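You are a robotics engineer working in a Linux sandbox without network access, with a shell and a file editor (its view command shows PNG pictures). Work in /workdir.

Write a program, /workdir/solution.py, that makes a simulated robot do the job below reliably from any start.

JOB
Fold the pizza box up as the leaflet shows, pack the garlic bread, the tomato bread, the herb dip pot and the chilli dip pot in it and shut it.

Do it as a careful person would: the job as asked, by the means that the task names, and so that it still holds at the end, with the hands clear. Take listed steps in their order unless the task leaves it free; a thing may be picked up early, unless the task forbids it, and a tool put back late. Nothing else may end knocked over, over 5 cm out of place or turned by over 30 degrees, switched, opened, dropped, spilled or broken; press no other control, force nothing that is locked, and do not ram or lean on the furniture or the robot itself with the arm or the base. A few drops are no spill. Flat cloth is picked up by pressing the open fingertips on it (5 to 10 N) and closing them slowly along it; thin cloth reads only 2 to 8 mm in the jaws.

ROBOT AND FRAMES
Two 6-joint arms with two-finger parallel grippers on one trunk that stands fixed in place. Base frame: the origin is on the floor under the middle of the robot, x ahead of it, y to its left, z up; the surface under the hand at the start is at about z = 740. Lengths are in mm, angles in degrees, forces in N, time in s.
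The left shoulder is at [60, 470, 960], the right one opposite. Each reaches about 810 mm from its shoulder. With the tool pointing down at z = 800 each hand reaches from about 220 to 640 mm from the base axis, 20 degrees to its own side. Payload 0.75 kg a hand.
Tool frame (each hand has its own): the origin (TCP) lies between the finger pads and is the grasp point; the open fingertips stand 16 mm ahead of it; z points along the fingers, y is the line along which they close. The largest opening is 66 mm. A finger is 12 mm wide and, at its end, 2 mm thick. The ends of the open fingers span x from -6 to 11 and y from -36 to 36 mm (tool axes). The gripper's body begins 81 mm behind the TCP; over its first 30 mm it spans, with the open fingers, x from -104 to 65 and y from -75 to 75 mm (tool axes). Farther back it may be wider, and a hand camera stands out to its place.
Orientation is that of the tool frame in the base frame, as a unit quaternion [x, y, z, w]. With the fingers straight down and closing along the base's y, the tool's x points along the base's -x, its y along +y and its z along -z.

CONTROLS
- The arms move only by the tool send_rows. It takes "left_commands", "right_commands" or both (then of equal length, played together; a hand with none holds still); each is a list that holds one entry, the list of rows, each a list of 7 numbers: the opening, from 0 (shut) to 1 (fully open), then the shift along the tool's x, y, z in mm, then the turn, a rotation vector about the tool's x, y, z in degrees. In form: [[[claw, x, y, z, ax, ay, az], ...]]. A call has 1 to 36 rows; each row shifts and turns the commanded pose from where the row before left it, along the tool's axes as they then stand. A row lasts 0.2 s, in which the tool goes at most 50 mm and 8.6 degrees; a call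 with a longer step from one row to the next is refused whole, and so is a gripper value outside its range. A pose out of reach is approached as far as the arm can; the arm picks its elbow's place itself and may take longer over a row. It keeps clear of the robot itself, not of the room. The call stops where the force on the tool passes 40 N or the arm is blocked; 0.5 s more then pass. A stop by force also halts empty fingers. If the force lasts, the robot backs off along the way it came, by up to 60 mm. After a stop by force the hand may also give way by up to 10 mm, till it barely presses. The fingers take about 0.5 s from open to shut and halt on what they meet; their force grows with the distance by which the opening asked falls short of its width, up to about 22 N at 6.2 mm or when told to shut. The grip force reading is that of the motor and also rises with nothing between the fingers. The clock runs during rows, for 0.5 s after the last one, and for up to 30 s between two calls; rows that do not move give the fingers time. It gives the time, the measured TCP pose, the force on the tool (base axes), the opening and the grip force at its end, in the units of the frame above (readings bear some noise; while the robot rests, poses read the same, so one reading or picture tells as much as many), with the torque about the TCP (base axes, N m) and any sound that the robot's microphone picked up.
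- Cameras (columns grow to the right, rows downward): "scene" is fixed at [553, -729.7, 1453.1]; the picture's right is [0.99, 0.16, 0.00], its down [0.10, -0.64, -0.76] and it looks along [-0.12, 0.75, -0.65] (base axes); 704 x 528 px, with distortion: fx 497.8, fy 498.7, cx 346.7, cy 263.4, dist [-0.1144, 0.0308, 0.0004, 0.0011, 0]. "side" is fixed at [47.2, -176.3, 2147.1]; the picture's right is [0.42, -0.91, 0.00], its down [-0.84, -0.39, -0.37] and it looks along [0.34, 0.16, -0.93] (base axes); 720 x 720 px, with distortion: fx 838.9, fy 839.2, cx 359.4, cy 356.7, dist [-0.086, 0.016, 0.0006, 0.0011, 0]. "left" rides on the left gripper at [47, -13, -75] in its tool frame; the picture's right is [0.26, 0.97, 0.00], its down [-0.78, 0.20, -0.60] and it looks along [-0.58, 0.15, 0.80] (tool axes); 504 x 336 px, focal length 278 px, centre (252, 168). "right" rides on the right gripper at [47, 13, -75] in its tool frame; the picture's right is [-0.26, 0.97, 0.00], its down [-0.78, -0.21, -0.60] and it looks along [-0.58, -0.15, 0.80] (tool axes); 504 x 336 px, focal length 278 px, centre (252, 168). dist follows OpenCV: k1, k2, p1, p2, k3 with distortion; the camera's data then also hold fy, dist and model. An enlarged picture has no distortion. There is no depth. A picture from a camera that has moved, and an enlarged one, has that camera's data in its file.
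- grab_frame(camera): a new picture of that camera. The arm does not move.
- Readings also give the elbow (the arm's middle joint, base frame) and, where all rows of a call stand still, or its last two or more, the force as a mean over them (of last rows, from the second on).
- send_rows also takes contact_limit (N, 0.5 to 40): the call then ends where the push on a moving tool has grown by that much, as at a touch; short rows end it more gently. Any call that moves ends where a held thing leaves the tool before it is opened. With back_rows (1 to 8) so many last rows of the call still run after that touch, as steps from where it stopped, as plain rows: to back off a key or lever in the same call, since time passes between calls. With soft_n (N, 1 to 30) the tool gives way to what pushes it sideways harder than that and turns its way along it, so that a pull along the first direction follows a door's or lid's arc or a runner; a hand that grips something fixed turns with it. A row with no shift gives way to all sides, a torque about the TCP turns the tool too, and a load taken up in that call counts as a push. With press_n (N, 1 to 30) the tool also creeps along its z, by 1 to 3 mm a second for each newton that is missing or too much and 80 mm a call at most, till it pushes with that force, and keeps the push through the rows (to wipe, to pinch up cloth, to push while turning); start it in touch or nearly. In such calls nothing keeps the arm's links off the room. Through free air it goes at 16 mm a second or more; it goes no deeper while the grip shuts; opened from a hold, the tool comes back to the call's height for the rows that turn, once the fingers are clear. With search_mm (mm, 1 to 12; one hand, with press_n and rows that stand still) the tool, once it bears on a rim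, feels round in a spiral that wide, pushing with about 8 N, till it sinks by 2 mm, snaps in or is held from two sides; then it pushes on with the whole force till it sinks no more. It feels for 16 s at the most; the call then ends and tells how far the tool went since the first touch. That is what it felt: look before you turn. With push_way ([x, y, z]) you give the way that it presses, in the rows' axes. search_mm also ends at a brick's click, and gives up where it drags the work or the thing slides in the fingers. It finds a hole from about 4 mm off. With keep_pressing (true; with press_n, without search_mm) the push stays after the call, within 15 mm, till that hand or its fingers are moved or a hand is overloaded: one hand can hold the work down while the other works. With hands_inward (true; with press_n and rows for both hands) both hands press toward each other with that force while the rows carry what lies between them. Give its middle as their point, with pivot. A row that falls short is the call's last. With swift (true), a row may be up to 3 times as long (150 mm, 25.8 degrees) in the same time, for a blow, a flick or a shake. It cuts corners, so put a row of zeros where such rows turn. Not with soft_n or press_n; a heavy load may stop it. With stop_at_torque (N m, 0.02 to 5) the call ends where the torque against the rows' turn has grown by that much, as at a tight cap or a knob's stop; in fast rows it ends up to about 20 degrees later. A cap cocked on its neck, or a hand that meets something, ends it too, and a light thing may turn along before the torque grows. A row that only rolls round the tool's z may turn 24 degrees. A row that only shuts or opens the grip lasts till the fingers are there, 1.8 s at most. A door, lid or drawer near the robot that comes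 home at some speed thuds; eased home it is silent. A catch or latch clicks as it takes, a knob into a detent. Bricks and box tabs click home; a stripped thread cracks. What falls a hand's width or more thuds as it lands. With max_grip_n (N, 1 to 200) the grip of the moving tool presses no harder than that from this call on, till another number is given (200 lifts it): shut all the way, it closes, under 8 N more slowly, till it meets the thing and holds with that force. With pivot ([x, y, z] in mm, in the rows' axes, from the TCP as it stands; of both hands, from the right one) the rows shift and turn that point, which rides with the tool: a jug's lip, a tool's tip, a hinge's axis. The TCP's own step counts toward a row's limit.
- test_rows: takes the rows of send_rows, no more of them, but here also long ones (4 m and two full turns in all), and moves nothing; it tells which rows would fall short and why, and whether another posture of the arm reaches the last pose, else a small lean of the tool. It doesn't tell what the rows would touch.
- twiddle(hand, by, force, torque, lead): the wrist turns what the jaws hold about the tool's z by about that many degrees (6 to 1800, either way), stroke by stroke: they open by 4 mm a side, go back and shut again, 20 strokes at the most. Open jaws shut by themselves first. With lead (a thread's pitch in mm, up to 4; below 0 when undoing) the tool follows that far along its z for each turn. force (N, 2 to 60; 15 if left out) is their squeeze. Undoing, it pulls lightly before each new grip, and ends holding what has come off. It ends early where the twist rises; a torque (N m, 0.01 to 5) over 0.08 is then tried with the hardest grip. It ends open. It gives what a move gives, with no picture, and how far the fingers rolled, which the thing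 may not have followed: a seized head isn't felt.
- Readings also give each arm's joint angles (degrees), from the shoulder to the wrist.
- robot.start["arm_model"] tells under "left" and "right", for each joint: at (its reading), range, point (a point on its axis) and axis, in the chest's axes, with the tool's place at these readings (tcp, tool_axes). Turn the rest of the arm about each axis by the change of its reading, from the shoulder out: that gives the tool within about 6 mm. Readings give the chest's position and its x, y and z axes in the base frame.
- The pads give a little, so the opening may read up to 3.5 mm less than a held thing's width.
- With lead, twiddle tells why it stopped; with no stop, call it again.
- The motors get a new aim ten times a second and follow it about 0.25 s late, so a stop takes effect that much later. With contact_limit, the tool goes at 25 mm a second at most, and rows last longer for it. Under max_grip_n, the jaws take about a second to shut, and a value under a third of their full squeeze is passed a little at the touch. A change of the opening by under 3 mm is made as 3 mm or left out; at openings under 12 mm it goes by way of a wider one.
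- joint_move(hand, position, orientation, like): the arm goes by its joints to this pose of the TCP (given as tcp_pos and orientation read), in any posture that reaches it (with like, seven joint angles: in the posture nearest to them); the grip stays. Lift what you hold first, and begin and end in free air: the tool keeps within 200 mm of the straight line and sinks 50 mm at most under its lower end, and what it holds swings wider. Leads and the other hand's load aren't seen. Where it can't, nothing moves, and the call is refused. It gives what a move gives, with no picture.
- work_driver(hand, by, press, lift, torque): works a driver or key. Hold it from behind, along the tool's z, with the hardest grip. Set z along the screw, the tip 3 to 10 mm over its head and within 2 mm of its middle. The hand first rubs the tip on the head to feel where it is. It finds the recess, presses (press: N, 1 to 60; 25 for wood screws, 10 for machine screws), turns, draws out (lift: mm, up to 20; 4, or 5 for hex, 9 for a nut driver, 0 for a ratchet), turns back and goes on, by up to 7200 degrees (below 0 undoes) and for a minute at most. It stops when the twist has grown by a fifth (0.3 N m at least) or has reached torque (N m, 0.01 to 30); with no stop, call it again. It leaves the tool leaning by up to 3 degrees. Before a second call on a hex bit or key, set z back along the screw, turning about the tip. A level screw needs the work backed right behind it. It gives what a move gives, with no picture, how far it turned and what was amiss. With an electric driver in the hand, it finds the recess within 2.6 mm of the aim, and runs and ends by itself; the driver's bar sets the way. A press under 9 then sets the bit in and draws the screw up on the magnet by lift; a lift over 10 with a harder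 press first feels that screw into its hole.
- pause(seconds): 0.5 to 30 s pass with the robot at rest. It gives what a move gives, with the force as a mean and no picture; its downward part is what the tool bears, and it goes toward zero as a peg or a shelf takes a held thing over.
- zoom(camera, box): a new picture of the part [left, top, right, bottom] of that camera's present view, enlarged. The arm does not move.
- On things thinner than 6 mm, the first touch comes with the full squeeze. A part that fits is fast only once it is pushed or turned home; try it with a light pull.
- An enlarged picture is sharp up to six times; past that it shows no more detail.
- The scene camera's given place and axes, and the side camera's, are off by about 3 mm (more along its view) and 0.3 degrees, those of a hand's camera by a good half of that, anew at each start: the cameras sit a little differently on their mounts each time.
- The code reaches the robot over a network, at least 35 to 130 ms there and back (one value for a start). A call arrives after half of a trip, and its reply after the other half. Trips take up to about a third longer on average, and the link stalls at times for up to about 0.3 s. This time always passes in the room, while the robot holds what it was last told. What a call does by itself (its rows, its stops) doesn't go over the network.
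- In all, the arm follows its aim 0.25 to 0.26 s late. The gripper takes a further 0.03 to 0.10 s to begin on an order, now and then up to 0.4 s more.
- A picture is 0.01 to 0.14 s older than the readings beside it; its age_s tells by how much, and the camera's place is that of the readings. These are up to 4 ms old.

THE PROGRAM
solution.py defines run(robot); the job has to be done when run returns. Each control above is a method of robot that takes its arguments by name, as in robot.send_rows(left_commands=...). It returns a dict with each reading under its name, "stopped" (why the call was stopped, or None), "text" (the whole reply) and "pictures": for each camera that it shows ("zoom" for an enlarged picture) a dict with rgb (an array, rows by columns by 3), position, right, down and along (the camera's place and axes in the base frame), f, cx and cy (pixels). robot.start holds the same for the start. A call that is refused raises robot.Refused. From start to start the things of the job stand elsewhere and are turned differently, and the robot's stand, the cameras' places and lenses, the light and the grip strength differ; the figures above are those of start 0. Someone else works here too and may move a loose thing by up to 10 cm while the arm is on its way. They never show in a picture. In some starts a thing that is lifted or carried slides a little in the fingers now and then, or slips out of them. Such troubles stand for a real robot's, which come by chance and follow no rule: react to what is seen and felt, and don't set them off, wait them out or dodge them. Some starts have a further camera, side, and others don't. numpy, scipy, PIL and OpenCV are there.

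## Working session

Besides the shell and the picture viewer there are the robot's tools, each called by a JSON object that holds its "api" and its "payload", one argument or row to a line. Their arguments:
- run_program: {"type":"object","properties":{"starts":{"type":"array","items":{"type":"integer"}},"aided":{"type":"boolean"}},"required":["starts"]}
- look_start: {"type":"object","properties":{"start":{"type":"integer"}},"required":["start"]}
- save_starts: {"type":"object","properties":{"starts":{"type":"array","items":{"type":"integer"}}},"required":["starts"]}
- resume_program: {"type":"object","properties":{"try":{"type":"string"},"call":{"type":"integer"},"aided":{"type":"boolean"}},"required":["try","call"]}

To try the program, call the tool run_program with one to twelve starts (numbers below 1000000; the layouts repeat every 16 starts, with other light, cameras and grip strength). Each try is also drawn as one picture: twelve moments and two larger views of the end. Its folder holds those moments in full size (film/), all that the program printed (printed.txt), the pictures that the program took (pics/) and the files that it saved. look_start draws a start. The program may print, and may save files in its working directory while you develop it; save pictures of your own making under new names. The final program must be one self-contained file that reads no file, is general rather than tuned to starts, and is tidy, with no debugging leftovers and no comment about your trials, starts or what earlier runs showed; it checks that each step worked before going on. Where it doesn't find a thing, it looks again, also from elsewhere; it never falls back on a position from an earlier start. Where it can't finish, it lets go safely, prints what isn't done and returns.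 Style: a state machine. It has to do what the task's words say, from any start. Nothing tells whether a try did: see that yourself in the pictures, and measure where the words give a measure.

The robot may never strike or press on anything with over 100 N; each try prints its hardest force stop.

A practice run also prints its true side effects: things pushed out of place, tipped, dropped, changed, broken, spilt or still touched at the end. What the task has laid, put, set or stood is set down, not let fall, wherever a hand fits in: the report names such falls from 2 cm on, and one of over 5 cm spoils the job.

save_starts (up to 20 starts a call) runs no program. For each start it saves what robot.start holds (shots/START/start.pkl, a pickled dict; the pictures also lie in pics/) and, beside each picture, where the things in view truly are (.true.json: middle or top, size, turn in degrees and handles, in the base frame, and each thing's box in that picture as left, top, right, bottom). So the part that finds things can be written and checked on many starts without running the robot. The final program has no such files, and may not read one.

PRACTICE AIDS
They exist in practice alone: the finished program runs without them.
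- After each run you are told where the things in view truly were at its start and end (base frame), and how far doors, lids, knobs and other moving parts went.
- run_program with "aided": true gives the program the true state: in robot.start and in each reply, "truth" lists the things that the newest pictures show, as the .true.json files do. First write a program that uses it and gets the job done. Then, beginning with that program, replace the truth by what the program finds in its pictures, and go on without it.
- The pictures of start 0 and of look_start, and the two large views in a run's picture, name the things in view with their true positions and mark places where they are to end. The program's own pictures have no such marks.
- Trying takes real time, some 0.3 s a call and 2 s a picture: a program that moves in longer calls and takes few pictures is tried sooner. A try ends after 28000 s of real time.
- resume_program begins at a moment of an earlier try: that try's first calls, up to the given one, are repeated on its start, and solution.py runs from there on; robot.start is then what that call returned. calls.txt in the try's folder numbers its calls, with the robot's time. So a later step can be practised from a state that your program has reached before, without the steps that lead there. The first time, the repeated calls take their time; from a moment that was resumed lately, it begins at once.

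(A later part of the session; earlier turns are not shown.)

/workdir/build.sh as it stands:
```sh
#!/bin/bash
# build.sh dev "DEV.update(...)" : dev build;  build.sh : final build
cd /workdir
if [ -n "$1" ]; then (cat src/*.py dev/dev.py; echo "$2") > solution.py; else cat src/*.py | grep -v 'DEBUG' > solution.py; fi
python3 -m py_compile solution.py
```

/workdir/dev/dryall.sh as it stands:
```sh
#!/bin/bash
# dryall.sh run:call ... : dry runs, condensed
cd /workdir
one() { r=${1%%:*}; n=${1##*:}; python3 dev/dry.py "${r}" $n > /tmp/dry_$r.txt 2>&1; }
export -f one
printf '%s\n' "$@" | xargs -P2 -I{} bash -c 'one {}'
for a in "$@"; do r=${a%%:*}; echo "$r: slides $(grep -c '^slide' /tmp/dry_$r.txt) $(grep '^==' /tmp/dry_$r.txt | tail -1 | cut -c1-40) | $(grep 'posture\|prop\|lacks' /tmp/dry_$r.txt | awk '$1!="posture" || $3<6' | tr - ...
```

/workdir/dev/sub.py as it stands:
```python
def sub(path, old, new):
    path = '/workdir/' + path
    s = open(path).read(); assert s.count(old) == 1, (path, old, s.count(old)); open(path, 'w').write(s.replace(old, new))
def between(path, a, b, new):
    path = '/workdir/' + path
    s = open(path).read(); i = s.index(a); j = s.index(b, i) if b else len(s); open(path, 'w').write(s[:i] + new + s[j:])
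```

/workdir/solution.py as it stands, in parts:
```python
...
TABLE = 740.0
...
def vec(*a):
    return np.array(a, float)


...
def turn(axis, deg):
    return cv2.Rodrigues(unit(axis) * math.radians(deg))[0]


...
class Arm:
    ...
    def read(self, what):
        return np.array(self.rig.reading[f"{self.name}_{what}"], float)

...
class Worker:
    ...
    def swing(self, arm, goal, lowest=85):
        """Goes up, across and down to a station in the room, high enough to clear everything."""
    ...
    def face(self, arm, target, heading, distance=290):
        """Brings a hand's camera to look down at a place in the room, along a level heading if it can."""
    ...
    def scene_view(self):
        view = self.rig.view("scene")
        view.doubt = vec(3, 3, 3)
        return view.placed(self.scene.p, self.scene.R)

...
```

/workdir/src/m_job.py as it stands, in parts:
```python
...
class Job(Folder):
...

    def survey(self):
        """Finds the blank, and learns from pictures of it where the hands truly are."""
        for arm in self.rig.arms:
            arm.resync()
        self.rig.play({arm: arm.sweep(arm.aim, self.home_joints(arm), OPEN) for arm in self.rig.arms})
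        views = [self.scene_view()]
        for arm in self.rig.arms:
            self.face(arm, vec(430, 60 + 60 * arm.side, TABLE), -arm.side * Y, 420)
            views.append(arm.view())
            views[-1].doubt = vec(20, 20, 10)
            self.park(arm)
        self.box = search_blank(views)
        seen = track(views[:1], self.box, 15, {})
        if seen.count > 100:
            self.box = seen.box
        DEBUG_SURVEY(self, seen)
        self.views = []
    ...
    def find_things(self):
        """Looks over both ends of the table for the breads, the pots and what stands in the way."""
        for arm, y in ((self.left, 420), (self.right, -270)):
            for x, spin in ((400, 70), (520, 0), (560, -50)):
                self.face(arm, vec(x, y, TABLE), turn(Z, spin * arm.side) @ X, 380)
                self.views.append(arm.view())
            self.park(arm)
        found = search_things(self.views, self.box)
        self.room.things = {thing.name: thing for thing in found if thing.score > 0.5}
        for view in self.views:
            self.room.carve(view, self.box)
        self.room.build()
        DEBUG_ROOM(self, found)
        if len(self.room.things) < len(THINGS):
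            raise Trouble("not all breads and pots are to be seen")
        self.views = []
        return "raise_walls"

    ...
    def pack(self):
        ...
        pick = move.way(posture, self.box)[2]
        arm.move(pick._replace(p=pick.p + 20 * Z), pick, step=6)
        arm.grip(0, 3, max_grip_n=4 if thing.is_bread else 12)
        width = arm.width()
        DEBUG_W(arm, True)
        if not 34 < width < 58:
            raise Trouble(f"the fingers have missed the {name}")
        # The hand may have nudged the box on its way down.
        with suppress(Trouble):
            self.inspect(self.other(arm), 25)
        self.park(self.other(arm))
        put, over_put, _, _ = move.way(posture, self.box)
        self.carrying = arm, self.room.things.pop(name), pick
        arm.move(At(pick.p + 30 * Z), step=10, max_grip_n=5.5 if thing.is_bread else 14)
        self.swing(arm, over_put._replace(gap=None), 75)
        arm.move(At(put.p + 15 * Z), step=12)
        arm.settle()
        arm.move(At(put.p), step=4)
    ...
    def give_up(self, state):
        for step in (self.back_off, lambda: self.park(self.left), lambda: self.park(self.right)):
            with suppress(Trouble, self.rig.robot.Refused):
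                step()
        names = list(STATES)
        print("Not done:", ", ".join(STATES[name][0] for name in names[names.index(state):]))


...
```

```bash
cd /workdir; grep -B8 -A22 "While packing: stopped" runs/114_start184/log.txt | cut -c1-200; echo; grep -h "^   w [0-9.]*$" runs/13[13]*/log.txt | awk '$2>30' | paste - - | awk '{d=$4-$2; if (d>1.5||d<-1.5) print}' | head
```

```text
  look 775 r 0.99/124 [409.6  48.4  -0. ] err  
  thing 776 herb 444,2,0 s0.70 None
== pack @776 t=1698 real=1011
  thing 778 chil 691,-242,0 s0.85 None
  thing 780 chil 690,-243,0 s0.84 None
  thing 785 chil 691,-242,0 s0.80 None
   w 51.2
  STOP 789 send_rows stopped in row 5 (right hand): the held thing left the tool; the commanded pose is now the measured one
While packing: stopped in row 5 (right hand): the held thing left the tool; the commanded pose is now the measured one
   at call < _logged < play < swing < pack
  look 801 * 0.97/513 [409.8  49.1  -0.1] err  
== pack @801 t=1743 real=1034
  thing 803 chil 709,-239,0 s0.83 None
   posture right 8 17
  thing 805 chil 708,-240,0 s0.84 None
  thing 810 chil 708,-240,0 s0.79 None
   w 50.6
   w 50.4
  look 823 r 0.99/137 [409.3  48.7   0.1] err  
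  thing 824 chil 377,2,0 s0.76 None
== pack @824 t=1775 real=1053
== swing_lid @824 t=1775 real=1053
slide [409.3  48.7   0.1] to [419. 200.   0.]
  look 827 l 0.98/57 [409.2  49.3  -0.1] err  
   pinch the front wall 8.5
  look 835 l 0.98/79 [415.8 197.6   0.1] err  
  look 837 l 0.96/52 [415.2 198.9  -0.1] err  
   pinch the front wall 8.5
== shut @850 t=1831 real=1087
  look 852 l 1.00/71 [414.  200.2  -0.1] err  BW 90 lid 64
  look 861 l 0.94/161 [414.3 198.8   0.2] err  BW 89 lid 88 flap 112

   w 42.8	   w 40.0
   w 42.4	   w 39.6
   w 42.0	   w 40.3
   w 43.6	   w 40.8
   w 41.6	   w 40.0
   w 42.3	   w 39.5
   w 41.6	   w 38.1
   w 42.2	   w 39.5
   w 42.4	   w 38.2
   w 42.5	   w 39.8
```

```bash
cd /workdir; cat > /tmp/e.py <<'EOF'
exec(open('dev/sub.py').read())
sub('src/m_job.py', '''    def survey(self):
        """Finds the blank, and learns from pictures of it where the hands truly are."""
''', '''    def another_side(self, search):
        """A turn for the views of a search, so that each new attempt looks from elsewhere."""
        self.tries[search] += 1
        return turn(Z, (-35, 0, 35)[self.tries[search] % 3])

    def survey(self):
        """Finds the blank, and learns from pictures of it where the hands truly are."""
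''')
sub('src/m_job.py', '''        views = [self.scene_view()]
        for arm in self.rig.arms:
            self.face(arm, vec(430, 60 + 60 * arm.side, TABLE), -arm.side * Y, 420)
''', '''        views, aside = [self.scene_view()], self.another_side("blank")
        for arm in self.rig.arms:
            self.face(arm, vec(430, 60 + 60 * arm.side, TABLE), aside @ (-arm.side * Y), 420)
''')
sub('src/m_job.py', '''        for arm, y in ((self.left, 420), (self.right, -270)):
            for x, spin in ((400, 70), (520, 0), (560, -50)):
                self.face(arm, vec(x, y, TABLE), turn(Z, spin * arm.side) @ X, 380)
''', '''        aside = self.another_side("things")
        for arm, y in ((self.left, 420), (self.right, -270)):
            for x, spin in ((400, 70), (520, 0), (560, -50)):
                self.face(arm, vec(x, y, TABLE), aside @ turn(Z, spin * arm.side) @ X, 380)
''')
sub('src/m_job.py', '''        with suppress(Trouble):
            self.swing(arm, pick._replace(p=pick.p + 30 * Z, gap=None), 75)''', '''        with suppress(Trouble, self.rig.robot.Refused):
            self.swing(arm, pick._replace(p=pick.p + 30 * Z, gap=None), 75)''')
EOF
python3 /tmp/e.py
./build.sh dev "DEV.update(max_trouble=99, until='raise_walls')
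_ft = Job.find_things
def ft(self):
    views = self.views; r = _ft(self)
    if self.tries['things'] < 3:
        self.views = views; raise Trouble('forced')
    return r
Job.find_things = ft
_sv = Job.survey
def sv(self):
    r = _sv(self)
    if self.tries['blank'] < 3: raise Trouble('forced')
    return r
Job.survey = sv"; tail -3 solution.py; dev/dryall.sh 133_start232:60 133_start227:414;  ./build.sh dev "DEV.update(max_trouble=99, until='raise_walls')
_ft = Job.find_things
def ft(self):
    views = self.views; r = _ft(self)
    if self.tries['things'] < 3:
        self.views = views; raise Trouble('forced')
    return r
Job.find_things = ft
_sv = Job.survey
def sv(self):
    r = _sv(self)
    if self.tries['blank'] < 3: raise Trouble('forced')
    return r
Job.survey = sv"; tail -3 solution.py
```

```text
    if self.tries['blank'] < 3: raise Trouble('forced')
    return r
Job.survey = sv
133_start232: slides 9 == check @651 t=1133 cpu=30 [429. 185.   |  posture right 4 0 posture right 5 0 posture left 5 7  | The box is folded, packed and shut. 
133_start227: slides 5 == check @706 t=548 cpu=19 [379. 200.    |  | The box is folded, packed and shut. 
    if self.tries['blank'] < 3: raise Trouble('forced')
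    return r
Job.survey = sv
```

{"api": "run_program", "payload": {
  "starts": [224,229,233]
}}

```text
start 224: the program ran to its end; ended at 422 s after 200 calls; force stops 0; side effects: none; picture: runs/135_start224/film.png
truly, at the start (base frame, mm): pizza box middle [421.0, 93.0, 741.0], turned 170.0 degrees; garlic bread middle [545.0, 350.0, 750.0], turned -57.0 degrees; pizza box inside top [421.0, 91.0, 743.0], turned 170.0 degrees; tomato bread middle [670.0, 433.0, 750.0], turned -63.0 degrees; herb dip pot middle [491.0, -306.0, 751.0], turned -114.0 degrees; chilli dip pot middle [623.0, -308.0, 751.0], turned -76.0 degrees; pizza box front wall middle [441.0, 212.0, 741.0], turned to -0.0 degrees (shut 90.0, open 0.0); pizza box wall top middle [446.0, 239.0, 741.0], turned to -0.0 degrees (shut 90.0, open 0.0); pizza box right front ear middle [328.0, 233.0, 741.0], turned to -0.0 degrees (shut 90.0, open 0.0); pizza box inner wall middle [450.0, 265.0, 741.0], turned to 0.0 degrees (shut 90.0, open 0.0); pizza box right side middle [307.0, 112.0, 741.0], turned to 0.0 degrees (shut 90.0, open 0.0); pizza box lid middle [382.0, -140.0, 741.0], turned to 0.0 degrees (shut 90.0, open 0.0); pizza box right lid wing middle [277.0, -126.0, 741.0], turned to 0.0 degrees (shut 90.0, open 0.0); pizza box left front ear middle [555.0, 194.0, 741.0], turned to -0.0 degrees (shut 90.0, open 0.0); pizza box back wall middle [401.0, -26.0, 741.0], turned to -0.0 degrees (shut 90.0, open 0.0); pizza box lid flap middle [364.0, -250.0, 741.0], turned to 0.0 degrees (shut 90.0, open 0.0)
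truly, at the end (base frame, mm): pizza box middle [421.0, 93.0, 741.0], turned 170.0 degrees; garlic bread middle [545.0, 350.0, 750.0], turned -57.0 degrees; pizza box inside top [421.0, 91.0, 743.0], turned 170.0 degrees; tomato bread middle [670.0, 433.0, 750.0], turned -63.0 degrees; herb dip pot middle [491.0, -306.0, 751.0], turned -114.0 degrees; chilli dip pot middle [623.0, -308.0, 751.0], turned -76.0 degrees; pump barrel middle [405.0, -492.0, 794.0], turned -90.0 degrees; pump plunger middle [405.0, -438.0, 811.0], turned -90.0 degrees; pump barrel middle [405.0, -382.0, 794.0], turned -90.0 degrees; pump plunger middle [405.0, -548.0, 811.0], turned -90.0 degrees; pizza box lid flap middle [364.0, -250.0, 741.0], turned to 0.0 degrees (shut 90.0, open 0.0); pizza box right front ear middle [328.0, 233.0, 741.0], turned to -0.0 degrees (shut 90.0, open 0.0); pizza box inner wall middle [450.0, 265.0, 741.0], turned to 0.0 degrees (shut 90.0, open 0.0); pizza box wall top middle [446.0, 239.0, 741.0], turned to -0.0 degrees (shut 90.0, open 0.0); sauce jar middle [570.0, -545.0, 780.0], turned -93.0 degrees; pump lid middle [561.0, -416.0, 768.0], turned -86.0 degrees
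truly, parts that move: pizza box front wall turns from 90 (shut) to 0 (open) degrees: -0 at the start, -0 to -0 on the way, -0 at the end; pizza box wall top turns from 90 (shut) to 0 (open) degrees: -0 at the start, -0 to -0 on the way, -0 at the end; pizza box right front ear turns from 90 (shut) to 0 (open) degrees: -0 at the start, -0 to -0 on the way, -0 at the end; pizza box inner wall turns from 90 (shut) to 0 (open) degrees: 0 at the start, 0 to 0 on the way, 0 at the end; pizza box right side turns from 90 (shut) to 0 (open) degrees: 0 at the start, 0 to 0 on the way, 0 at the end; pizza box lid turns from 90 (shut) to 0 (open) degrees: 0 at the start, 0 to 0 on the way, 0 at the end; pizza box right lid wing turns from 90 (shut) to 0 (open) degrees: 0 at the start, 0 to 0 on the way, 0 at the end; pizza box left front ear turns from 90 (shut) to 0 (open) degrees: -0 at the start, -0 to -0 on the way, -0 at the end
While finding the blank: forced
While finding the blank: forced
While finding the breads and pots: forced
While finding the breads and pots: forced
HALT

start 229: the program ran to its end; ended at 411 s after 198 calls; force stops 0; side effects: none; picture: runs/135_start229/film.png
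truly, at the start (base frame, mm): pizza box middle [481.0, 116.0, 741.0], turned -179.0 degrees; garlic bread middle [457.0, 434.0, 750.0], turned -86.0 degrees; pizza box inside top [481.0, 114.0, 743.0], turned -179.0 degrees; tomato bread middle [592.0, 399.0, 750.0], turned -94.0 degrees; herb dip pot middle [540.0, -309.0, 751.0], turned -72.0 degrees; chilli dip pot middle [693.0, -250.0, 751.0], turned -72.0 degrees; pizza box inner wall middle [478.0, 291.0, 741.0], turned to 0.0 degrees (shut 90.0, open 0.0); pizza box wall top middle [478.0, 264.0, 741.0], turned to -0.0 degrees (shut 90.0, open 0.0); pizza box front wall middle [479.0, 237.0, 741.0], turned to -0.0 degrees (shut 90.0, open 0.0); pizza box right front ear middle [363.0, 236.0, 741.0], turned to -0.0 degrees (shut 90.0, open 0.0); pizza box left front ear middle [594.0, 240.0, 741.0], turned to -0.0 degrees (shut 90.0, open 0.0); pizza box right lid wing middle [380.0, -126.0, 741.0], turned to 0.0 degrees (shut 90.0, open 0.0); pizza box right back ear middle [368.0, -7.0, 741.0], turned to 0.0 degrees (shut 90.0, open 0.0); pizza box right side middle [365.0, 114.0, 741.0], turned to 0.0 degrees (shut 90.0, open 0.0); pizza box lid middle [486.0, -120.0, 741.0], turned to 0.0 degrees (shut 90.0, open 0.0); pizza box back wall middle [483.0, -5.0, 741.0], turned to -0.0 degrees (shut 90.0, open 0.0)
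truly, at the end (base frame, mm): pizza box middle [481.0, 116.0, 741.0], turned -179.0 degrees; garlic bread middle [457.0, 434.0, 750.0], turned -86.0 degrees; pizza box inside top [481.0, 114.0, 743.0], turned -179.0 degrees; tomato bread middle [592.0, 399.0, 750.0], turned -94.0 degrees; herb dip pot middle [540.0, -309.0, 751.0], turned -72.0 degrees; chilli dip pot middle [693.0, -250.0, 751.0], turned -72.0 degrees; pump barrel middle [455.0, -492.0, 794.0], turned -90.0 degrees; pump barrel middle [455.0, -382.0, 794.0], turned -90.0 degrees; pump plunger middle [455.0, -438.0, 811.0], turned -90.0 degrees; pump plunger middle [455.0, -548.0, 811.0], turned -90.0 degrees; pizza box right front ear middle [363.0, 236.0, 741.0], turned to -0.0 degrees (shut 90.0, open 0.0); pizza box inner wall middle [478.0, 291.0, 741.0], turned to 0.0 degrees (shut 90.0, open 0.0); pizza box wall top middle [478.0, 264.0, 741.0], turned to -0.0 degrees (shut 90.0, open 0.0); pizza box front wall middle [479.0, 237.0, 741.0], turned to -0.0 degrees (shut 90.0, open 0.0); pizza box lid flap middle [488.0, -231.0, 741.0], turned to 0.0 degrees (shut 90.0, open 0.0); sauce jar middle [620.0, -545.0, 780.0], turned -93.0 degrees
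truly, parts that move: pizza box inner wall turns from 90 (shut) to 0 (open) degrees: 0 at the start, 0 to 0 on the way, 0 at the end; pizza box wall top turns from 90 (shut) to 0 (open) degrees: -0 at the start, -0 to -0 on the way, -0 at the end; pizza box front wall turns from 90 (shut) to 0 (open) degrees: -0 at the start, -0 to -0 on the way, -0 at the end; pizza box right front ear turns from 90 (shut) to 0 (open) degrees: -0 at the start, -0 to -0 on the way, -0 at the end; pizza box left front ear turns from 90 (shut) to 0 (open) degrees: -0 at the start, -0 to -0 on the way, -0 at the end; pizza box right lid wing turns from 90 (shut) to 0 (open) degrees: 0 at the start, 0 to 0 on the way, 0 at the end; pizza box right back ear turns from 90 (shut) to 0 (open) degrees: 0 at the start, 0 to 0 on the way, 0 at the end; pizza box right side turns from 90 (shut) to 0 (open) degrees: 0 at the start, 0 to 0 on the way, 0 at the end
While finding the blank: forced
While finding the blank: forced
While finding the breads and pots: forced
While finding the breads and pots: forced
HALT

start 233: the program ran to its end; ended at 421 s after 200 calls; force stops 0; side effects: none; picture: runs/135_start233/film.png
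truly, at the start (base frame, mm): pizza box middle [387.0, 186.0, 741.0], turned 175.0 degrees; garlic bread middle [364.0, 472.0, 750.0], turned -104.0 degrees; pizza box inside top [387.0, 184.0, 743.0], turned 175.0 degrees; tomato bread middle [571.0, 475.0, 750.0], turned -109.0 degrees; herb dip pot middle [329.0, -294.0, 751.0], turned -54.0 degrees; chilli dip pot middle [624.0, -279.0, 751.0], turned -91.0 degrees; pizza box lid middle [365.0, -49.0, 741.0], turned to 0.0 degrees (shut 90.0, open 0.0); pizza box right lid wing middle [260.0, -43.0, 741.0], turned to 0.0 degrees (shut 90.0, open 0.0); pizza box back wall middle [376.0, 66.0, 741.0], turned to -0.0 degrees (shut 90.0, open 0.0); pizza box left lid wing middle [470.0, -62.0, 741.0], turned to 0.0 degrees (shut 90.0, open 0.0); pizza box front wall middle [398.0, 306.0, 741.0], turned to -0.0 degrees (shut 90.0, open 0.0); pizza box wall top middle [401.0, 333.0, 741.0], turned to -0.0 degrees (shut 90.0, open 0.0); pizza box lid flap middle [355.0, -160.0, 741.0], turned to 0.0 degrees (shut 90.0, open 0.0); pizza box right front ear middle [283.0, 318.0, 741.0], turned to -0.0 degrees (shut 90.0, open 0.0); pizza box right back ear middle [261.0, 77.0, 741.0], turned to 0.0 degrees (shut 90.0, open 0.0); pizza box inner wall middle [403.0, 360.0, 741.0], turned to 0.0 degrees (shut 90.0, open 0.0)
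truly, at the end (base frame, mm): pizza box middle [387.0, 186.0, 741.0], turned 175.0 degrees; garlic bread middle [364.0, 472.0, 750.0], turned -104.0 degrees; pizza box inside top [387.0, 184.0, 743.0], turned 175.0 degrees; tomato bread middle [571.0, 475.0, 750.0], turned -109.0 degrees; herb dip pot middle [329.0, -294.0, 751.0], turned -54.0 degrees; chilli dip pot middle [624.0, -279.0, 751.0], turned -91.0 degrees; pump barrel middle [355.0, -492.0, 794.0], turned -90.0 degrees; pump plunger middle [355.0, -438.0, 811.0], turned -90.0 degrees; pump barrel middle [355.0, -382.0, 794.0], turned -90.0 degrees; pump plunger middle [355.0, -548.0, 811.0], turned -90.0 degrees; pizza box right front ear middle [283.0, 318.0, 741.0], turned to -0.0 degrees (shut 90.0, open 0.0); pizza box inner wall middle [403.0, 360.0, 741.0], turned to 0.0 degrees (shut 90.0, open 0.0); pizza box wall top middle [401.0, 333.0, 741.0], turned to -0.0 degrees (shut 90.0, open 0.0); pizza box front wall middle [398.0, 306.0, 741.0], turned to -0.0 degrees (shut 90.0, open 0.0); sauce jar middle [520.0, -545.0, 780.0], turned -93.0 degrees; pump lid middle [511.0, -416.0, 768.0], turned -86.0 degrees
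truly, parts that move: pizza box lid turns from 90 (shut) to 0 (open) degrees: 0 at the start, 0 to 0 on the way, 0 at the end; pizza box right lid wing turns from 90 (shut) to 0 (open) degrees: 0 at the start, 0 to 0 on the way, 0 at the end; pizza box back wall turns from 90 (shut) to 0 (open) degrees: -0 at the start, -0 to -0 on the way, -0 at the end; pizza box left lid wing turns from 90 (shut) to 0 (open) degrees: 0 at the start, 0 to 0 on the way, 0 at the end; pizza box front wall turns from 90 (shut) to 0 (open) degrees: -0 at the start, -0 to -0 on the way, -0 at the end; pizza box wall top turns from 90 (shut) to 0 (open) degrees: -0 at the start, -0 to -0 on the way, -0 at the end; pizza box lid flap turns from 90 (shut) to 0 (open) degrees: 0 at the start, 0 to 0 on the way, 0 at the end; pizza box right front ear turns from 90 (shut) to 0 (open) degrees: -0 at the start, -0 to -0 on the way, -0 at the end
While finding the blank: forced
While finding the blank: forced
While finding the breads and pots: forced
While finding the breads and pots: forced
HALT
```

```bash
cd /workdir; for r in runs/135_*; do grep "^survey\|^edge\|calib\|lacks\|look" $r/log.txt | cut -c1-150; done
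```

```text
survey [420.   89.8  -9.7] 0.9812734082397003 262 None
left calib [1.  1.6 1.1 2.1 1.7 1.3 0.7 1. ] [-0.1 -0.1  0.  -1.1  0.6  2.3  3.2  1.6 -0.5  0.7 -0.9  0.4  0.1  0.4 -0.4  0.2 -0.1  0.2  0.  -0.   0. 
right calib [1.6 2.1 0.9 1.6 0.5 1.3 1.7 1. ] [ 0.6  0.1  0.4 -4.   1.1  3.6  1.9  6.2 -0.3  0.1  0.2 -0.2 -0.   0.9  0.3  0.3  0.4  2.2  0.   0.1  0.
  look 46 l 0.97/208 [420.6  89.5  -9.7] err  
survey [420.   89.8  -9.7] 0.9812734082397003 262 None
left calib [0.9 1.2 1.1 1.2 1.3 1.2 0.6 0.9] [-0.1 -0.   0.  -1.1  0.6  2.2  3.2  1.5 -0.3  0.5 -0.9  0.4  0.1  0.5 -0.4  0.1 -0.1  0.2 -0.  -0.1  0. 
right calib [1.2 1.7 1.2 1.  1.4 1.4 1.9 1.3] [ 0.5  0.   0.5 -4.   1.2  3.5  1.9  6.9 -0.5  0.2 -0.  -0.5 -0.1  1.  -0.   0.1  0.5  1.8  0.   0.1  0.
  look 96 l 0.97/209 [420.5  89.5  -9.7] err  
survey [420.   89.7  -9.7] 0.9812734082397003 262 None
left calib [0.9 1.2 0.9 1.7 1.4 1.3 0.5 1.2] [-0.  -0.1  0.1 -1.2  0.6  2.3  3.4  1.1 -0.7  0.6 -0.8 -0.  -0.   0.5 -0.4 -0.  -0.2 -0.  -0.  -0.   0. 
right calib [1.8 1.7 1.1 1.3 1.4 1.5 1.9 1.4] [ 0.6  0.1  0.5 -4.   1.1  3.6  2.4  6.3 -0.2 -0.1  0.3 -0.4 -0.1  1.   0.1  0.1  0.4  2.   0.   0.1  0.
  look 144 l 0.97/209 [420.4  89.3  -9.7] err  
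edge 265.0 garl 546,348,31 s0.81; toma 672,430,28 s0.79; herb 488,-308,0 s0.85; chil 619,-310,0 s0.82;
  look 165 * 0.98/677 [420.1  89.   -9.7] err  
edge 265.0 garl 546,347,31 s0.82; toma 672,430,26 s0.79; herb 488,-308,0 s0.87; chil 618,-311,0 s0.83;
  look 186 * 0.98/682 [420.   89.1  -9.7] err  
edge 265.0 garl 546,347,31 s0.81; toma 672,430,28 s0.79; herb 488,-308,0 s0.87; chil 619,-310,0 s0.83;
survey [485.4 111.7   1.3] 0.9703703703703703 131 None
left calib [1.  1.2 1.3 1.6 1.9 1.5 1.5 1.1] [-0.6  0.3 -0.1  4.2  0.7  3.1  2.9 -9.7 -1.3  1.9 -0.1 -0.1 -0.  -1.2 -0.1  0.2 -0.2  0.8  0.1  0.2  0. 
right calib [0.5 0.7 0.7 0.4 0.9 0.4 0.6 0.4] [ 0.5  0.1 -0.1 -1.4  1.5  1.4 11.  -0.8 -0.6  0.2 -0.7 -0.3 -0.1  0.1 -0.2 -0.1  0.6  0.9  0.2  0.   0.
  look 46 l 0.98/205 [484.8 112.3   1.2] err  
survey [485.5 111.9   1.3] 0.967741935483871 120 None
left calib [1.1 2.1 1.2 1.3 1.3 1.8 1.3 1.8] [-0.6  0.3 -0.2  4.2  0.7  3.1  3.4 -9.3 -1.1  0.9  0.3  0.1  0.  -1.4 -0.2 -0.3 -0.3  1.4  0.1  0.2  0. 
right calib [0.9 0.7 0.9 1.1 1.1 0.9 1.3 1.1] [ 0.5 -0.1  0.1 -1.5  1.6  1.4 10.3 -1.5 -2.1  1.9 -0.2 -0.4 -0.1  0.2 -0.2  0.1  0.5  0.9  0.2  0.1  0.
  look 94 l 0.98/205 [485.3 112.2   1.2] err  
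survey [485.7 112.1   1.3] 0.968 121 None
left calib [0.9 1.9 1.6 1.8 1.7 1.8 1.8 1.5] [-0.7  0.3 -0.1  4.2  0.7  3.1  2.9 -9.  -0.8  1.9 -0.1 -0.2 -0.1 -1.  -0.3 -0.3 -0.3  1.1  0.1  0.3  0. 
right calib [0.8 0.6 1.4 0.7 0.9 0.6 0.5 0.5] [ 0.5  0.   0.  -1.5  1.5  1.4 11.3 -1.2 -1.3  0.5 -0.4 -0.1 -0.   0.5 -0.3  0.   0.8  1.   0.2  0.1  0.
  look 142 l 0.98/204 [485.  112.6   1.2] err  
edge 315.0 garl 459,433,2 s0.77; toma 594,398,-4 s0.72; herb 546,-312,0 s0.87; chil 698,-252,0 s0.76;
  look 163 * 0.98/555 [485.7 112.6   1.3] err  
edge 315.0 garl 459,433,2 s0.80; toma 593,398,-4 s0.76; herb 546,-312,0 s0.89; chil 698,-252,0 s0.76;
  look 184 * 0.98/552 [485.8 112.8   1.3] err  
edge 315.0 garl 458,434,2 s0.79; toma 593,398,-4 s0.76; herb 546,-312,0 s0.89; chil 698,-252,0 s0.77;
survey [404.7 192.   -5.2] 0.9809523809523809 103 None
left calib [1.1 0.4 1.  1.1 1.6 0.7 0.6 1.1] [ 0.2 -0.1  0.1 -0.  -0.2 -1.7 16.1  6.2 -0.6 -0.5 -0.5  0.4  0.1  0.3 -0.4 -0.3 -0.1  0.4  0.   0.1 -0. 
right calib [0.6 0.8 0.7 0.8 1.  0.7 1.  0.6] [ 0.6 -0.1 -0.  -1.7 -0.7 -2.3 16.   6.8 -1.3  1.3 -0.  -0.2 -0.   0.2 -0.7 -0.5  0.6  1.   0.   0.1 -0.
  look 46 l 0.98/212 [404.9 191.8  -5.2] err  
survey [405.  191.9  -5.2] 0.9736842105263158 111 None
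left calib [0.7 1.  1.1 0.7 1.1 1.6 0.2 1. ] [ 0.2 -0.2  0.1 -0.  -0.2 -1.7 16.3  6.5 -1.4  0.6 -0.2 -0.1 -0.   0.2 -0.3 -0.6 -0.2  0.5  0.   0.1 -0. 
right calib [0.6 1.2 0.6 0.6 0.6 1.2 0.6 0.3] [ 0.6 -0.  -0.1 -1.7 -0.7 -2.3 15.9  6.4 -1.4  0.9  0.5 -0.  -0.   0.  -0.4 -0.6  0.7  1.2  0.   0.1 -0.
  look 96 l 0.98/206 [405.5 191.9  -5.2] err  
survey [405.1 192.1  -5.2] 0.9572649572649573 112 None
left calib [0.8 1.2 0.6 1.  1.2 1.2 0.7 1.1] [ 0.1 -0.2  0.1 -0.  -0.2 -1.8 16.9  6.8 -0.8 -0.2 -0.5  0.3  0.1  0.3 -0.4 -0.3 -0.2  0.5  0.1  0.1 -0. 
right calib [0.7 0.7 0.8 0.5 0.6 1.3 0.7 0.5] [ 0.6 -0.  -0.1 -1.7 -0.7 -2.3 16.4  7.1 -0.7  0.4 -0.2  0.2  0.1  0.1 -0.6 -0.8  0.7  1.   0.   0.1 -0.
  look 144 l 0.98/212 [405.3 191.8  -5.2] err  
edge 235.0 garl 383,479,166 s0.72; toma 589,482,160 s0.66; herb 348,-287,0 s0.85; chil 643,-271,0 s0.79;
  look 165 * 0.98/542 [405.4 192.   -5.2] err  
edge 235.0 garl 382,479,166 s0.77; toma 589,482,160 s0.72; herb 348,-287,0 s0.86; chil 643,-271,0 s0.82;
  look 186 * 0.98/546 [405.4 192.1  -5.2] err  
edge 235.0 garl 382,479,166 s0.77; toma 589,482,160 s0.76; herb 348,-287,0 s0.89; chil 643,-271,0 s0.84;
```

```bash
cd /workdir; ./build.sh dev "DEV.update(max_trouble=99)"; tail -2 solution.py
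```

```text
    except Exception: print(traceback.format_exc()); raise
DEV.update(max_trouble=99)
```

{"api": "run_program", "payload": {
  "starts": [234,235,236,237,238,239,240,241,242,243,244,245]
}}

```text
start 234: the program ran to its end; ended at 1890 s after 903 calls; force stops 0; side effects: none; picture: runs/136_start234/film.png
truly, at the start (base frame, mm): pizza box middle [397.0, 153.0, 741.0], turned -175.0 degrees; garlic bread middle [433.0, 509.0, 750.0], turned -121.0 degrees; pizza box inside top [397.0, 152.0, 743.0], turned -175.0 degrees; tomato bread middle [650.0, 405.0, 750.0], turned -75.0 degrees; herb dip pot middle [345.0, -288.0, 751.0], turned -86.0 degrees; chilli dip pot middle [631.0, -300.0, 751.0], turned -127.0 degrees; pizza box front wall middle [386.0, 274.0, 741.0], turned to -0.0 degrees (shut 90.0, open 0.0); pizza box wall top middle [384.0, 301.0, 741.0], turned to -0.0 degrees (shut 90.0, open 0.0); pizza box inner wall middle [381.0, 328.0, 741.0], turned to 0.0 degrees (shut 90.0, open 0.0); pizza box right lid wing middle [313.0, -95.0, 741.0], turned to 0.0 degrees (shut 90.0, open 0.0); pizza box left front ear middle [501.0, 286.0, 741.0], turned to -0.0 degrees (shut 90.0, open 0.0); pizza box right front ear middle [271.0, 265.0, 741.0], turned to -0.0 degrees (shut 90.0, open 0.0); pizza box right back ear middle [293.0, 23.0, 741.0], turned to 0.0 degrees (shut 90.0, open 0.0); pizza box left side middle [512.0, 164.0, 741.0], turned to 0.0 degrees (shut 90.0, open 0.0); pizza box right side middle [282.0, 143.0, 741.0], turned to 0.0 degrees (shut 90.0, open 0.0); pizza box lid middle [418.0, -82.0, 741.0], turned to 0.0 degrees (shut 90.0, open 0.0)
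truly, at the end (base frame, mm): pizza box middle [417.0, 140.0, 741.0], turned -178.0 degrees; garlic bread middle [447.0, 176.0, 753.0], turned 2.0 degrees; pizza box inside top [417.0, 139.0, 743.0], turned -178.0 degrees; tomato bread middle [379.0, 172.0, 753.0], turned 2.0 degrees; herb dip pot middle [451.0, 91.0, 754.0], turned -85.0 degrees; chilli dip pot middle [383.0, 91.0, 754.0], turned -35.0 degrees; pump barrel middle [355.0, -492.0, 794.0], turned -90.0 degrees; pump plunger middle [355.0, -438.0, 811.0], turned -90.0 degrees; pump barrel middle [355.0, -382.0, 794.0], turned -90.0 degrees; pump plunger middle [355.0, -548.0, 811.0], turned -90.0 degrees; pizza box wall top middle [414.0, 234.0, 790.0], turned to 82.8 degrees (shut 90.0, open 0.0); pizza box right front ear middle [352.0, 232.0, 766.0], turned to 89.6 degrees (shut 90.0, open 0.0); sauce jar middle [520.0, -545.0, 780.0], turned -93.0 degrees; pump lid middle [511.0, -416.0, 768.0], turned -86.0 degrees; pizza box front wall middle [414.0, 237.0, 766.0], turned to 89.4 degrees (shut 90.0, open 0.0); pizza box inner wall middle [414.0, 230.0, 767.0], turned to 96.3 degrees (shut 90.0, open 0.0)
truly, parts that move: pizza box front wall turns from 90 (shut) to 0 (open) degrees: -0 at the start, -0.2 to 90.5 on the way, 89.4 at the end; pizza box wall top turns from 90 (shut) to 0 (open) degrees: -0 at the start, -0.1 to 97 on the way, 82.8 at the end; pizza box inner wall turns from 90 (shut) to 0 (open) degrees: 0 at the start, -3.1 to 106.3 on the way, 96.3 at the end; pizza box right lid wing turns from 90 (shut) to 0 (open) degrees: 0 at the start, 0 to 171.3 on the way, 90.8 at the end; pizza box left front ear turns from 90 (shut) to 0 (open) degrees: -0 at the start, -27.5 to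 152.9 on the way, 89.6 at the end; pizza box right front ear turns from 90 (shut) to 0 (open) degrees: -0 at the start, -46.7 to 152.5 on the way, 89.6 at the end; pizza box right back ear turns from 90 (shut) to 0 (open) degrees: 0 at the start, -45 to 152 on the way, 89.5 at the end; pizza box left side turns from 90 (shut) to 0 (open) degrees: 0 at the start, 0 to 146.1 on the way, 89.4 at the end
The box is folded, packed and shut.

start 235: the program ran to its end; ended at 1643 s after 746 calls; force stops 2, the hardest at 40 N; side effects: none; picture: runs/136_start235/film.png
truly, at the start (base frame, mm): pizza box middle [455.0, 139.0, 741.0], turned 177.0 degrees; garlic bread middle [490.0, 423.0, 750.0], turned -106.0 degrees; pizza box inside top [455.0, 138.0, 743.0], turned 177.0 degrees; tomato bread middle [626.0, 489.0, 750.0], turned -109.0 degrees; herb dip pot middle [522.0, -303.0, 751.0], turned -86.0 degrees; chilli dip pot middle [690.0, -156.0, 751.0], turned -111.0 degrees; pizza box inner wall middle [464.0, 314.0, 741.0], turned to 0.0 degrees (shut 90.0, open 0.0); pizza box wall top middle [463.0, 287.0, 741.0], turned to -0.0 degrees (shut 90.0, open 0.0); pizza box front wall middle [461.0, 260.0, 741.0], turned to -0.0 degrees (shut 90.0, open 0.0); pizza box right front ear middle [346.0, 268.0, 741.0], turned to -0.0 degrees (shut 90.0, open 0.0); pizza box left front ear middle [577.0, 255.0, 741.0], turned to -0.0 degrees (shut 90.0, open 0.0); pizza box right lid wing middle [336.0, -94.0, 741.0], turned to 0.0 degrees (shut 90.0, open 0.0); pizza box lid middle [442.0, -97.0, 741.0], turned to 0.0 degrees (shut 90.0, open 0.0); pizza box right back ear middle [333.0, 26.0, 741.0], turned to 0.0 degrees (shut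 90.0, open 0.0); pizza box back wall middle [448.0, 19.0, 741.0], turned to -0.0 degrees (shut 90.0, open 0.0); pizza box lid flap middle [436.0, -207.0, 741.0], turned to 0.0 degrees (shut 90.0, open 0.0)
truly, at the end (base frame, mm): pizza box middle [430.0, 172.0, 741.0], turned -178.0 degrees; garlic bread middle [461.0, 201.0, 753.0], turned 4.0 degrees; pizza box inside top [430.0, 170.0, 743.0], turned -178.0 degrees; tomato bread middle [392.0, 198.0, 753.0], turned -177.0 degrees; herb dip pot middle [469.0, 121.0, 754.0], turned -55.0 degrees; chilli dip pot middle [400.0, 119.0, 754.0], turned -50.0 degrees; pump barrel middle [455.0, -382.0, 794.0], turned -90.0 degrees; pump barrel middle [455.0, -492.0, 794.0], turned -90.0 degrees; pump plunger middle [455.0, -438.0, 811.0], turned -90.0 degrees; pump plunger middle [455.0, -548.0, 811.0], turned -90.0 degrees; pizza box wall top middle [427.0, 266.0, 790.0], turned to 84.9 degrees (shut 90.0, open 0.0); pizza box right front ear middle [365.0, 263.0, 766.0], turned to 89.6 degrees (shut 90.0, open 0.0); pizza box front wall middle [427.0, 269.0, 766.0], turned to 89.4 degrees (shut 90.0, open 0.0); pizza box inner wall middle [427.0, 262.0, 766.0], turned to 94.2 degrees (shut 90.0, open 0.0); pizza box lid flap middle [427.0, 258.0, 763.0], turned to 86.6 degrees (shut 90.0, open 0.0); pizza box left front ear middle [489.0, 268.0, 766.0], turned to 89.6 degrees (shut 90.0, open 0.0)
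truly, parts that move: pizza box inner wall turns from 90 (shut) to 0 (open) degrees: 0 at the start, -0.5 to 105.9 on the way, 94.2 at the end; pizza box wall top turns from 90 (shut) to 0 (open) degrees: -0 at the start, -0 to 97.3 on the way, 84.9 at the end; pizza box front wall turns from 90 (shut) to 0 (open) degrees: -0 at the start, -0.1 to 90.6 on the way, 89.4 at the end; pizza box right front ear turns from 90 (shut) to 0 (open) degrees: -0 at the start, -37.6 to 150.8 on the way, 89.6 at the end; pizza box left front ear turns from 90 (shut) to 0 (open) degrees: -0 at the start, -26.5 to 152.9 on the way, 89.6 at the end; pizza box right lid wing turns from 90 (shut) to 0 (open) degrees: 0 at the start, 0 to 165.3 on the way, 90.5 at the end; pizza box lid turns from 90 (shut) to 0 (open) degrees: 0 at the start, -12.2 to 93.3 on the way, 93.3 at the end; pizza box right back ear turns from 90 (shut) to 0 (open) degrees: 0 at the start, -37.6 to 152.7 on the way, 89.5 at the end
While raising the front wall: stopped in row 1 (right hand): the force on the tool passed its limit at 40 N (the readings are from after the stop); the commanded pose is now the measured one
The box is folded, packed and shut.

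start 236: the program ran to its end; ended at 1624 s after 736 calls; force stops 0; side effects: none; picture: runs/136_start236/film.png
truly, at the start (base frame, mm): pizza box middle [445.0, 136.0, 741.0], turned -179.0 degrees; garlic bread middle [468.0, 416.0, 750.0], turned -82.0 degrees; pizza box inside top [445.0, 135.0, 743.0], turned -179.0 degrees; tomato bread middle [679.0, 422.0, 750.0], turned -118.0 degrees; herb dip pot middle [532.0, -312.0, 751.0], turned -111.0 degrees; chilli dip pot middle [697.0, -290.0, 751.0], turned -123.0 degrees; pizza box right lid wing middle [345.0, -105.0, 741.0], turned to 0.0 degrees (shut 90.0, open 0.0); pizza box right back ear middle [332.0, 14.0, 741.0], turned to 0.0 degrees (shut 90.0, open 0.0); pizza box lid middle [451.0, -100.0, 741.0], turned to 0.0 degrees (shut 90.0, open 0.0); pizza box back wall middle [448.0, 16.0, 741.0], turned to -0.0 degrees (shut 90.0, open 0.0); pizza box lid flap middle [453.0, -211.0, 741.0], turned to 0.0 degrees (shut 90.0, open 0.0); pizza box right side middle [329.0, 134.0, 741.0], turned to 0.0 degrees (shut 90.0, open 0.0); pizza box left lid wing middle [556.0, -100.0, 741.0], turned to 0.0 degrees (shut 90.0, open 0.0); pizza box right front ear middle [327.0, 256.0, 741.0], turned to -0.0 degrees (shut 90.0, open 0.0); pizza box left back ear middle [563.0, 19.0, 741.0], turned to 0.0 degrees (shut 90.0, open 0.0); pizza box front wall middle [442.0, 257.0, 741.0], turned to -0.0 degrees (shut 90.0, open 0.0)
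truly, at the end (base frame, mm): pizza box middle [423.0, 214.0, 741.0], turned -178.0 degrees; garlic bread middle [457.0, 240.0, 753.0], turned -176.0 degrees; pizza box inside top [423.0, 212.0, 743.0], turned -178.0 degrees; tomato bread middle [385.0, 239.0, 753.0], turned -177.0 degrees; herb dip pot middle [458.0, 167.0, 754.0], turned -168.0 degrees; chilli dip pot middle [389.0, 160.0, 754.0], turned -33.0 degrees; pump barrel middle [455.0, -492.0, 794.0], turned -90.0 degrees; pump plunger middle [455.0, -438.0, 811.0], turned -90.0 degrees; pump barrel middle [455.0, -382.0, 794.0], turned -90.0 degrees; pizza box wall top middle [420.0, 307.0, 790.0], turned to 83.9 degrees (shut 90.0, open 0.0); pump plunger middle [455.0, -548.0, 811.0], turned -90.0 degrees; pizza box right front ear middle [357.0, 305.0, 766.0], turned to 89.6 degrees (shut 90.0, open 0.0); pizza box front wall middle [419.0, 310.0, 766.0], turned to 89.4 degrees (shut 90.0, open 0.0); pizza box inner wall middle [420.0, 303.0, 767.0], turned to 95.2 degrees (shut 90.0, open 0.0); pizza box lid flap middle [420.0, 299.0, 765.0], turned to 86.8 degrees (shut 90.0, open 0.0); pizza box left front ear middle [482.0, 309.0, 766.0], turned to 89.6 degrees (shut 90.0, open 0.0)
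truly, parts that move: pizza box right lid wing turns from 90 (shut) to 0 (open) degrees: 0 at the start, 0 to 164.8 on the way, 87.8 at the end; pizza box right back ear turns from 90 (shut) to 0 (open) degrees: 0 at the start, -34.3 to 152.4 on the way, 89.9 at the end; pizza box lid turns from 90 (shut) to 0 (open) degrees: 0 at the start, -12.1 to 93.1 on the way, 93.1 at the end; pizza box back wall turns from 90 (shut) to 0 (open) degrees: -0 at the start, -0.7 to 90.6 on the way, 88.3 at the end; pizza box lid flap turns from 90 (shut) to 0 (open) degrees: 0 at the start, -25.7 to 125.5 on the way, 86.8 at the end; pizza box right side turns from 90 (shut) to 0 (open) degrees: 0 at the start, 0 to 148.2 on the way, 89.4 at the end; pizza box left lid wing turns from 90 (shut) to 0 (open) degrees: 0 at the start, 0 to 172 on the way, 102 at the end; pizza box right front ear turns from 90 (shut) to 0 (open) degrees: -0 at the start, -34.3 to 152.6 on the way, 89.6 at the end
The box is folded, packed and shut.

start 237: the program ran to its end; ended at 1774 s after 835 calls; force stops 0; side effects: none; picture: runs/136_start237/film.png
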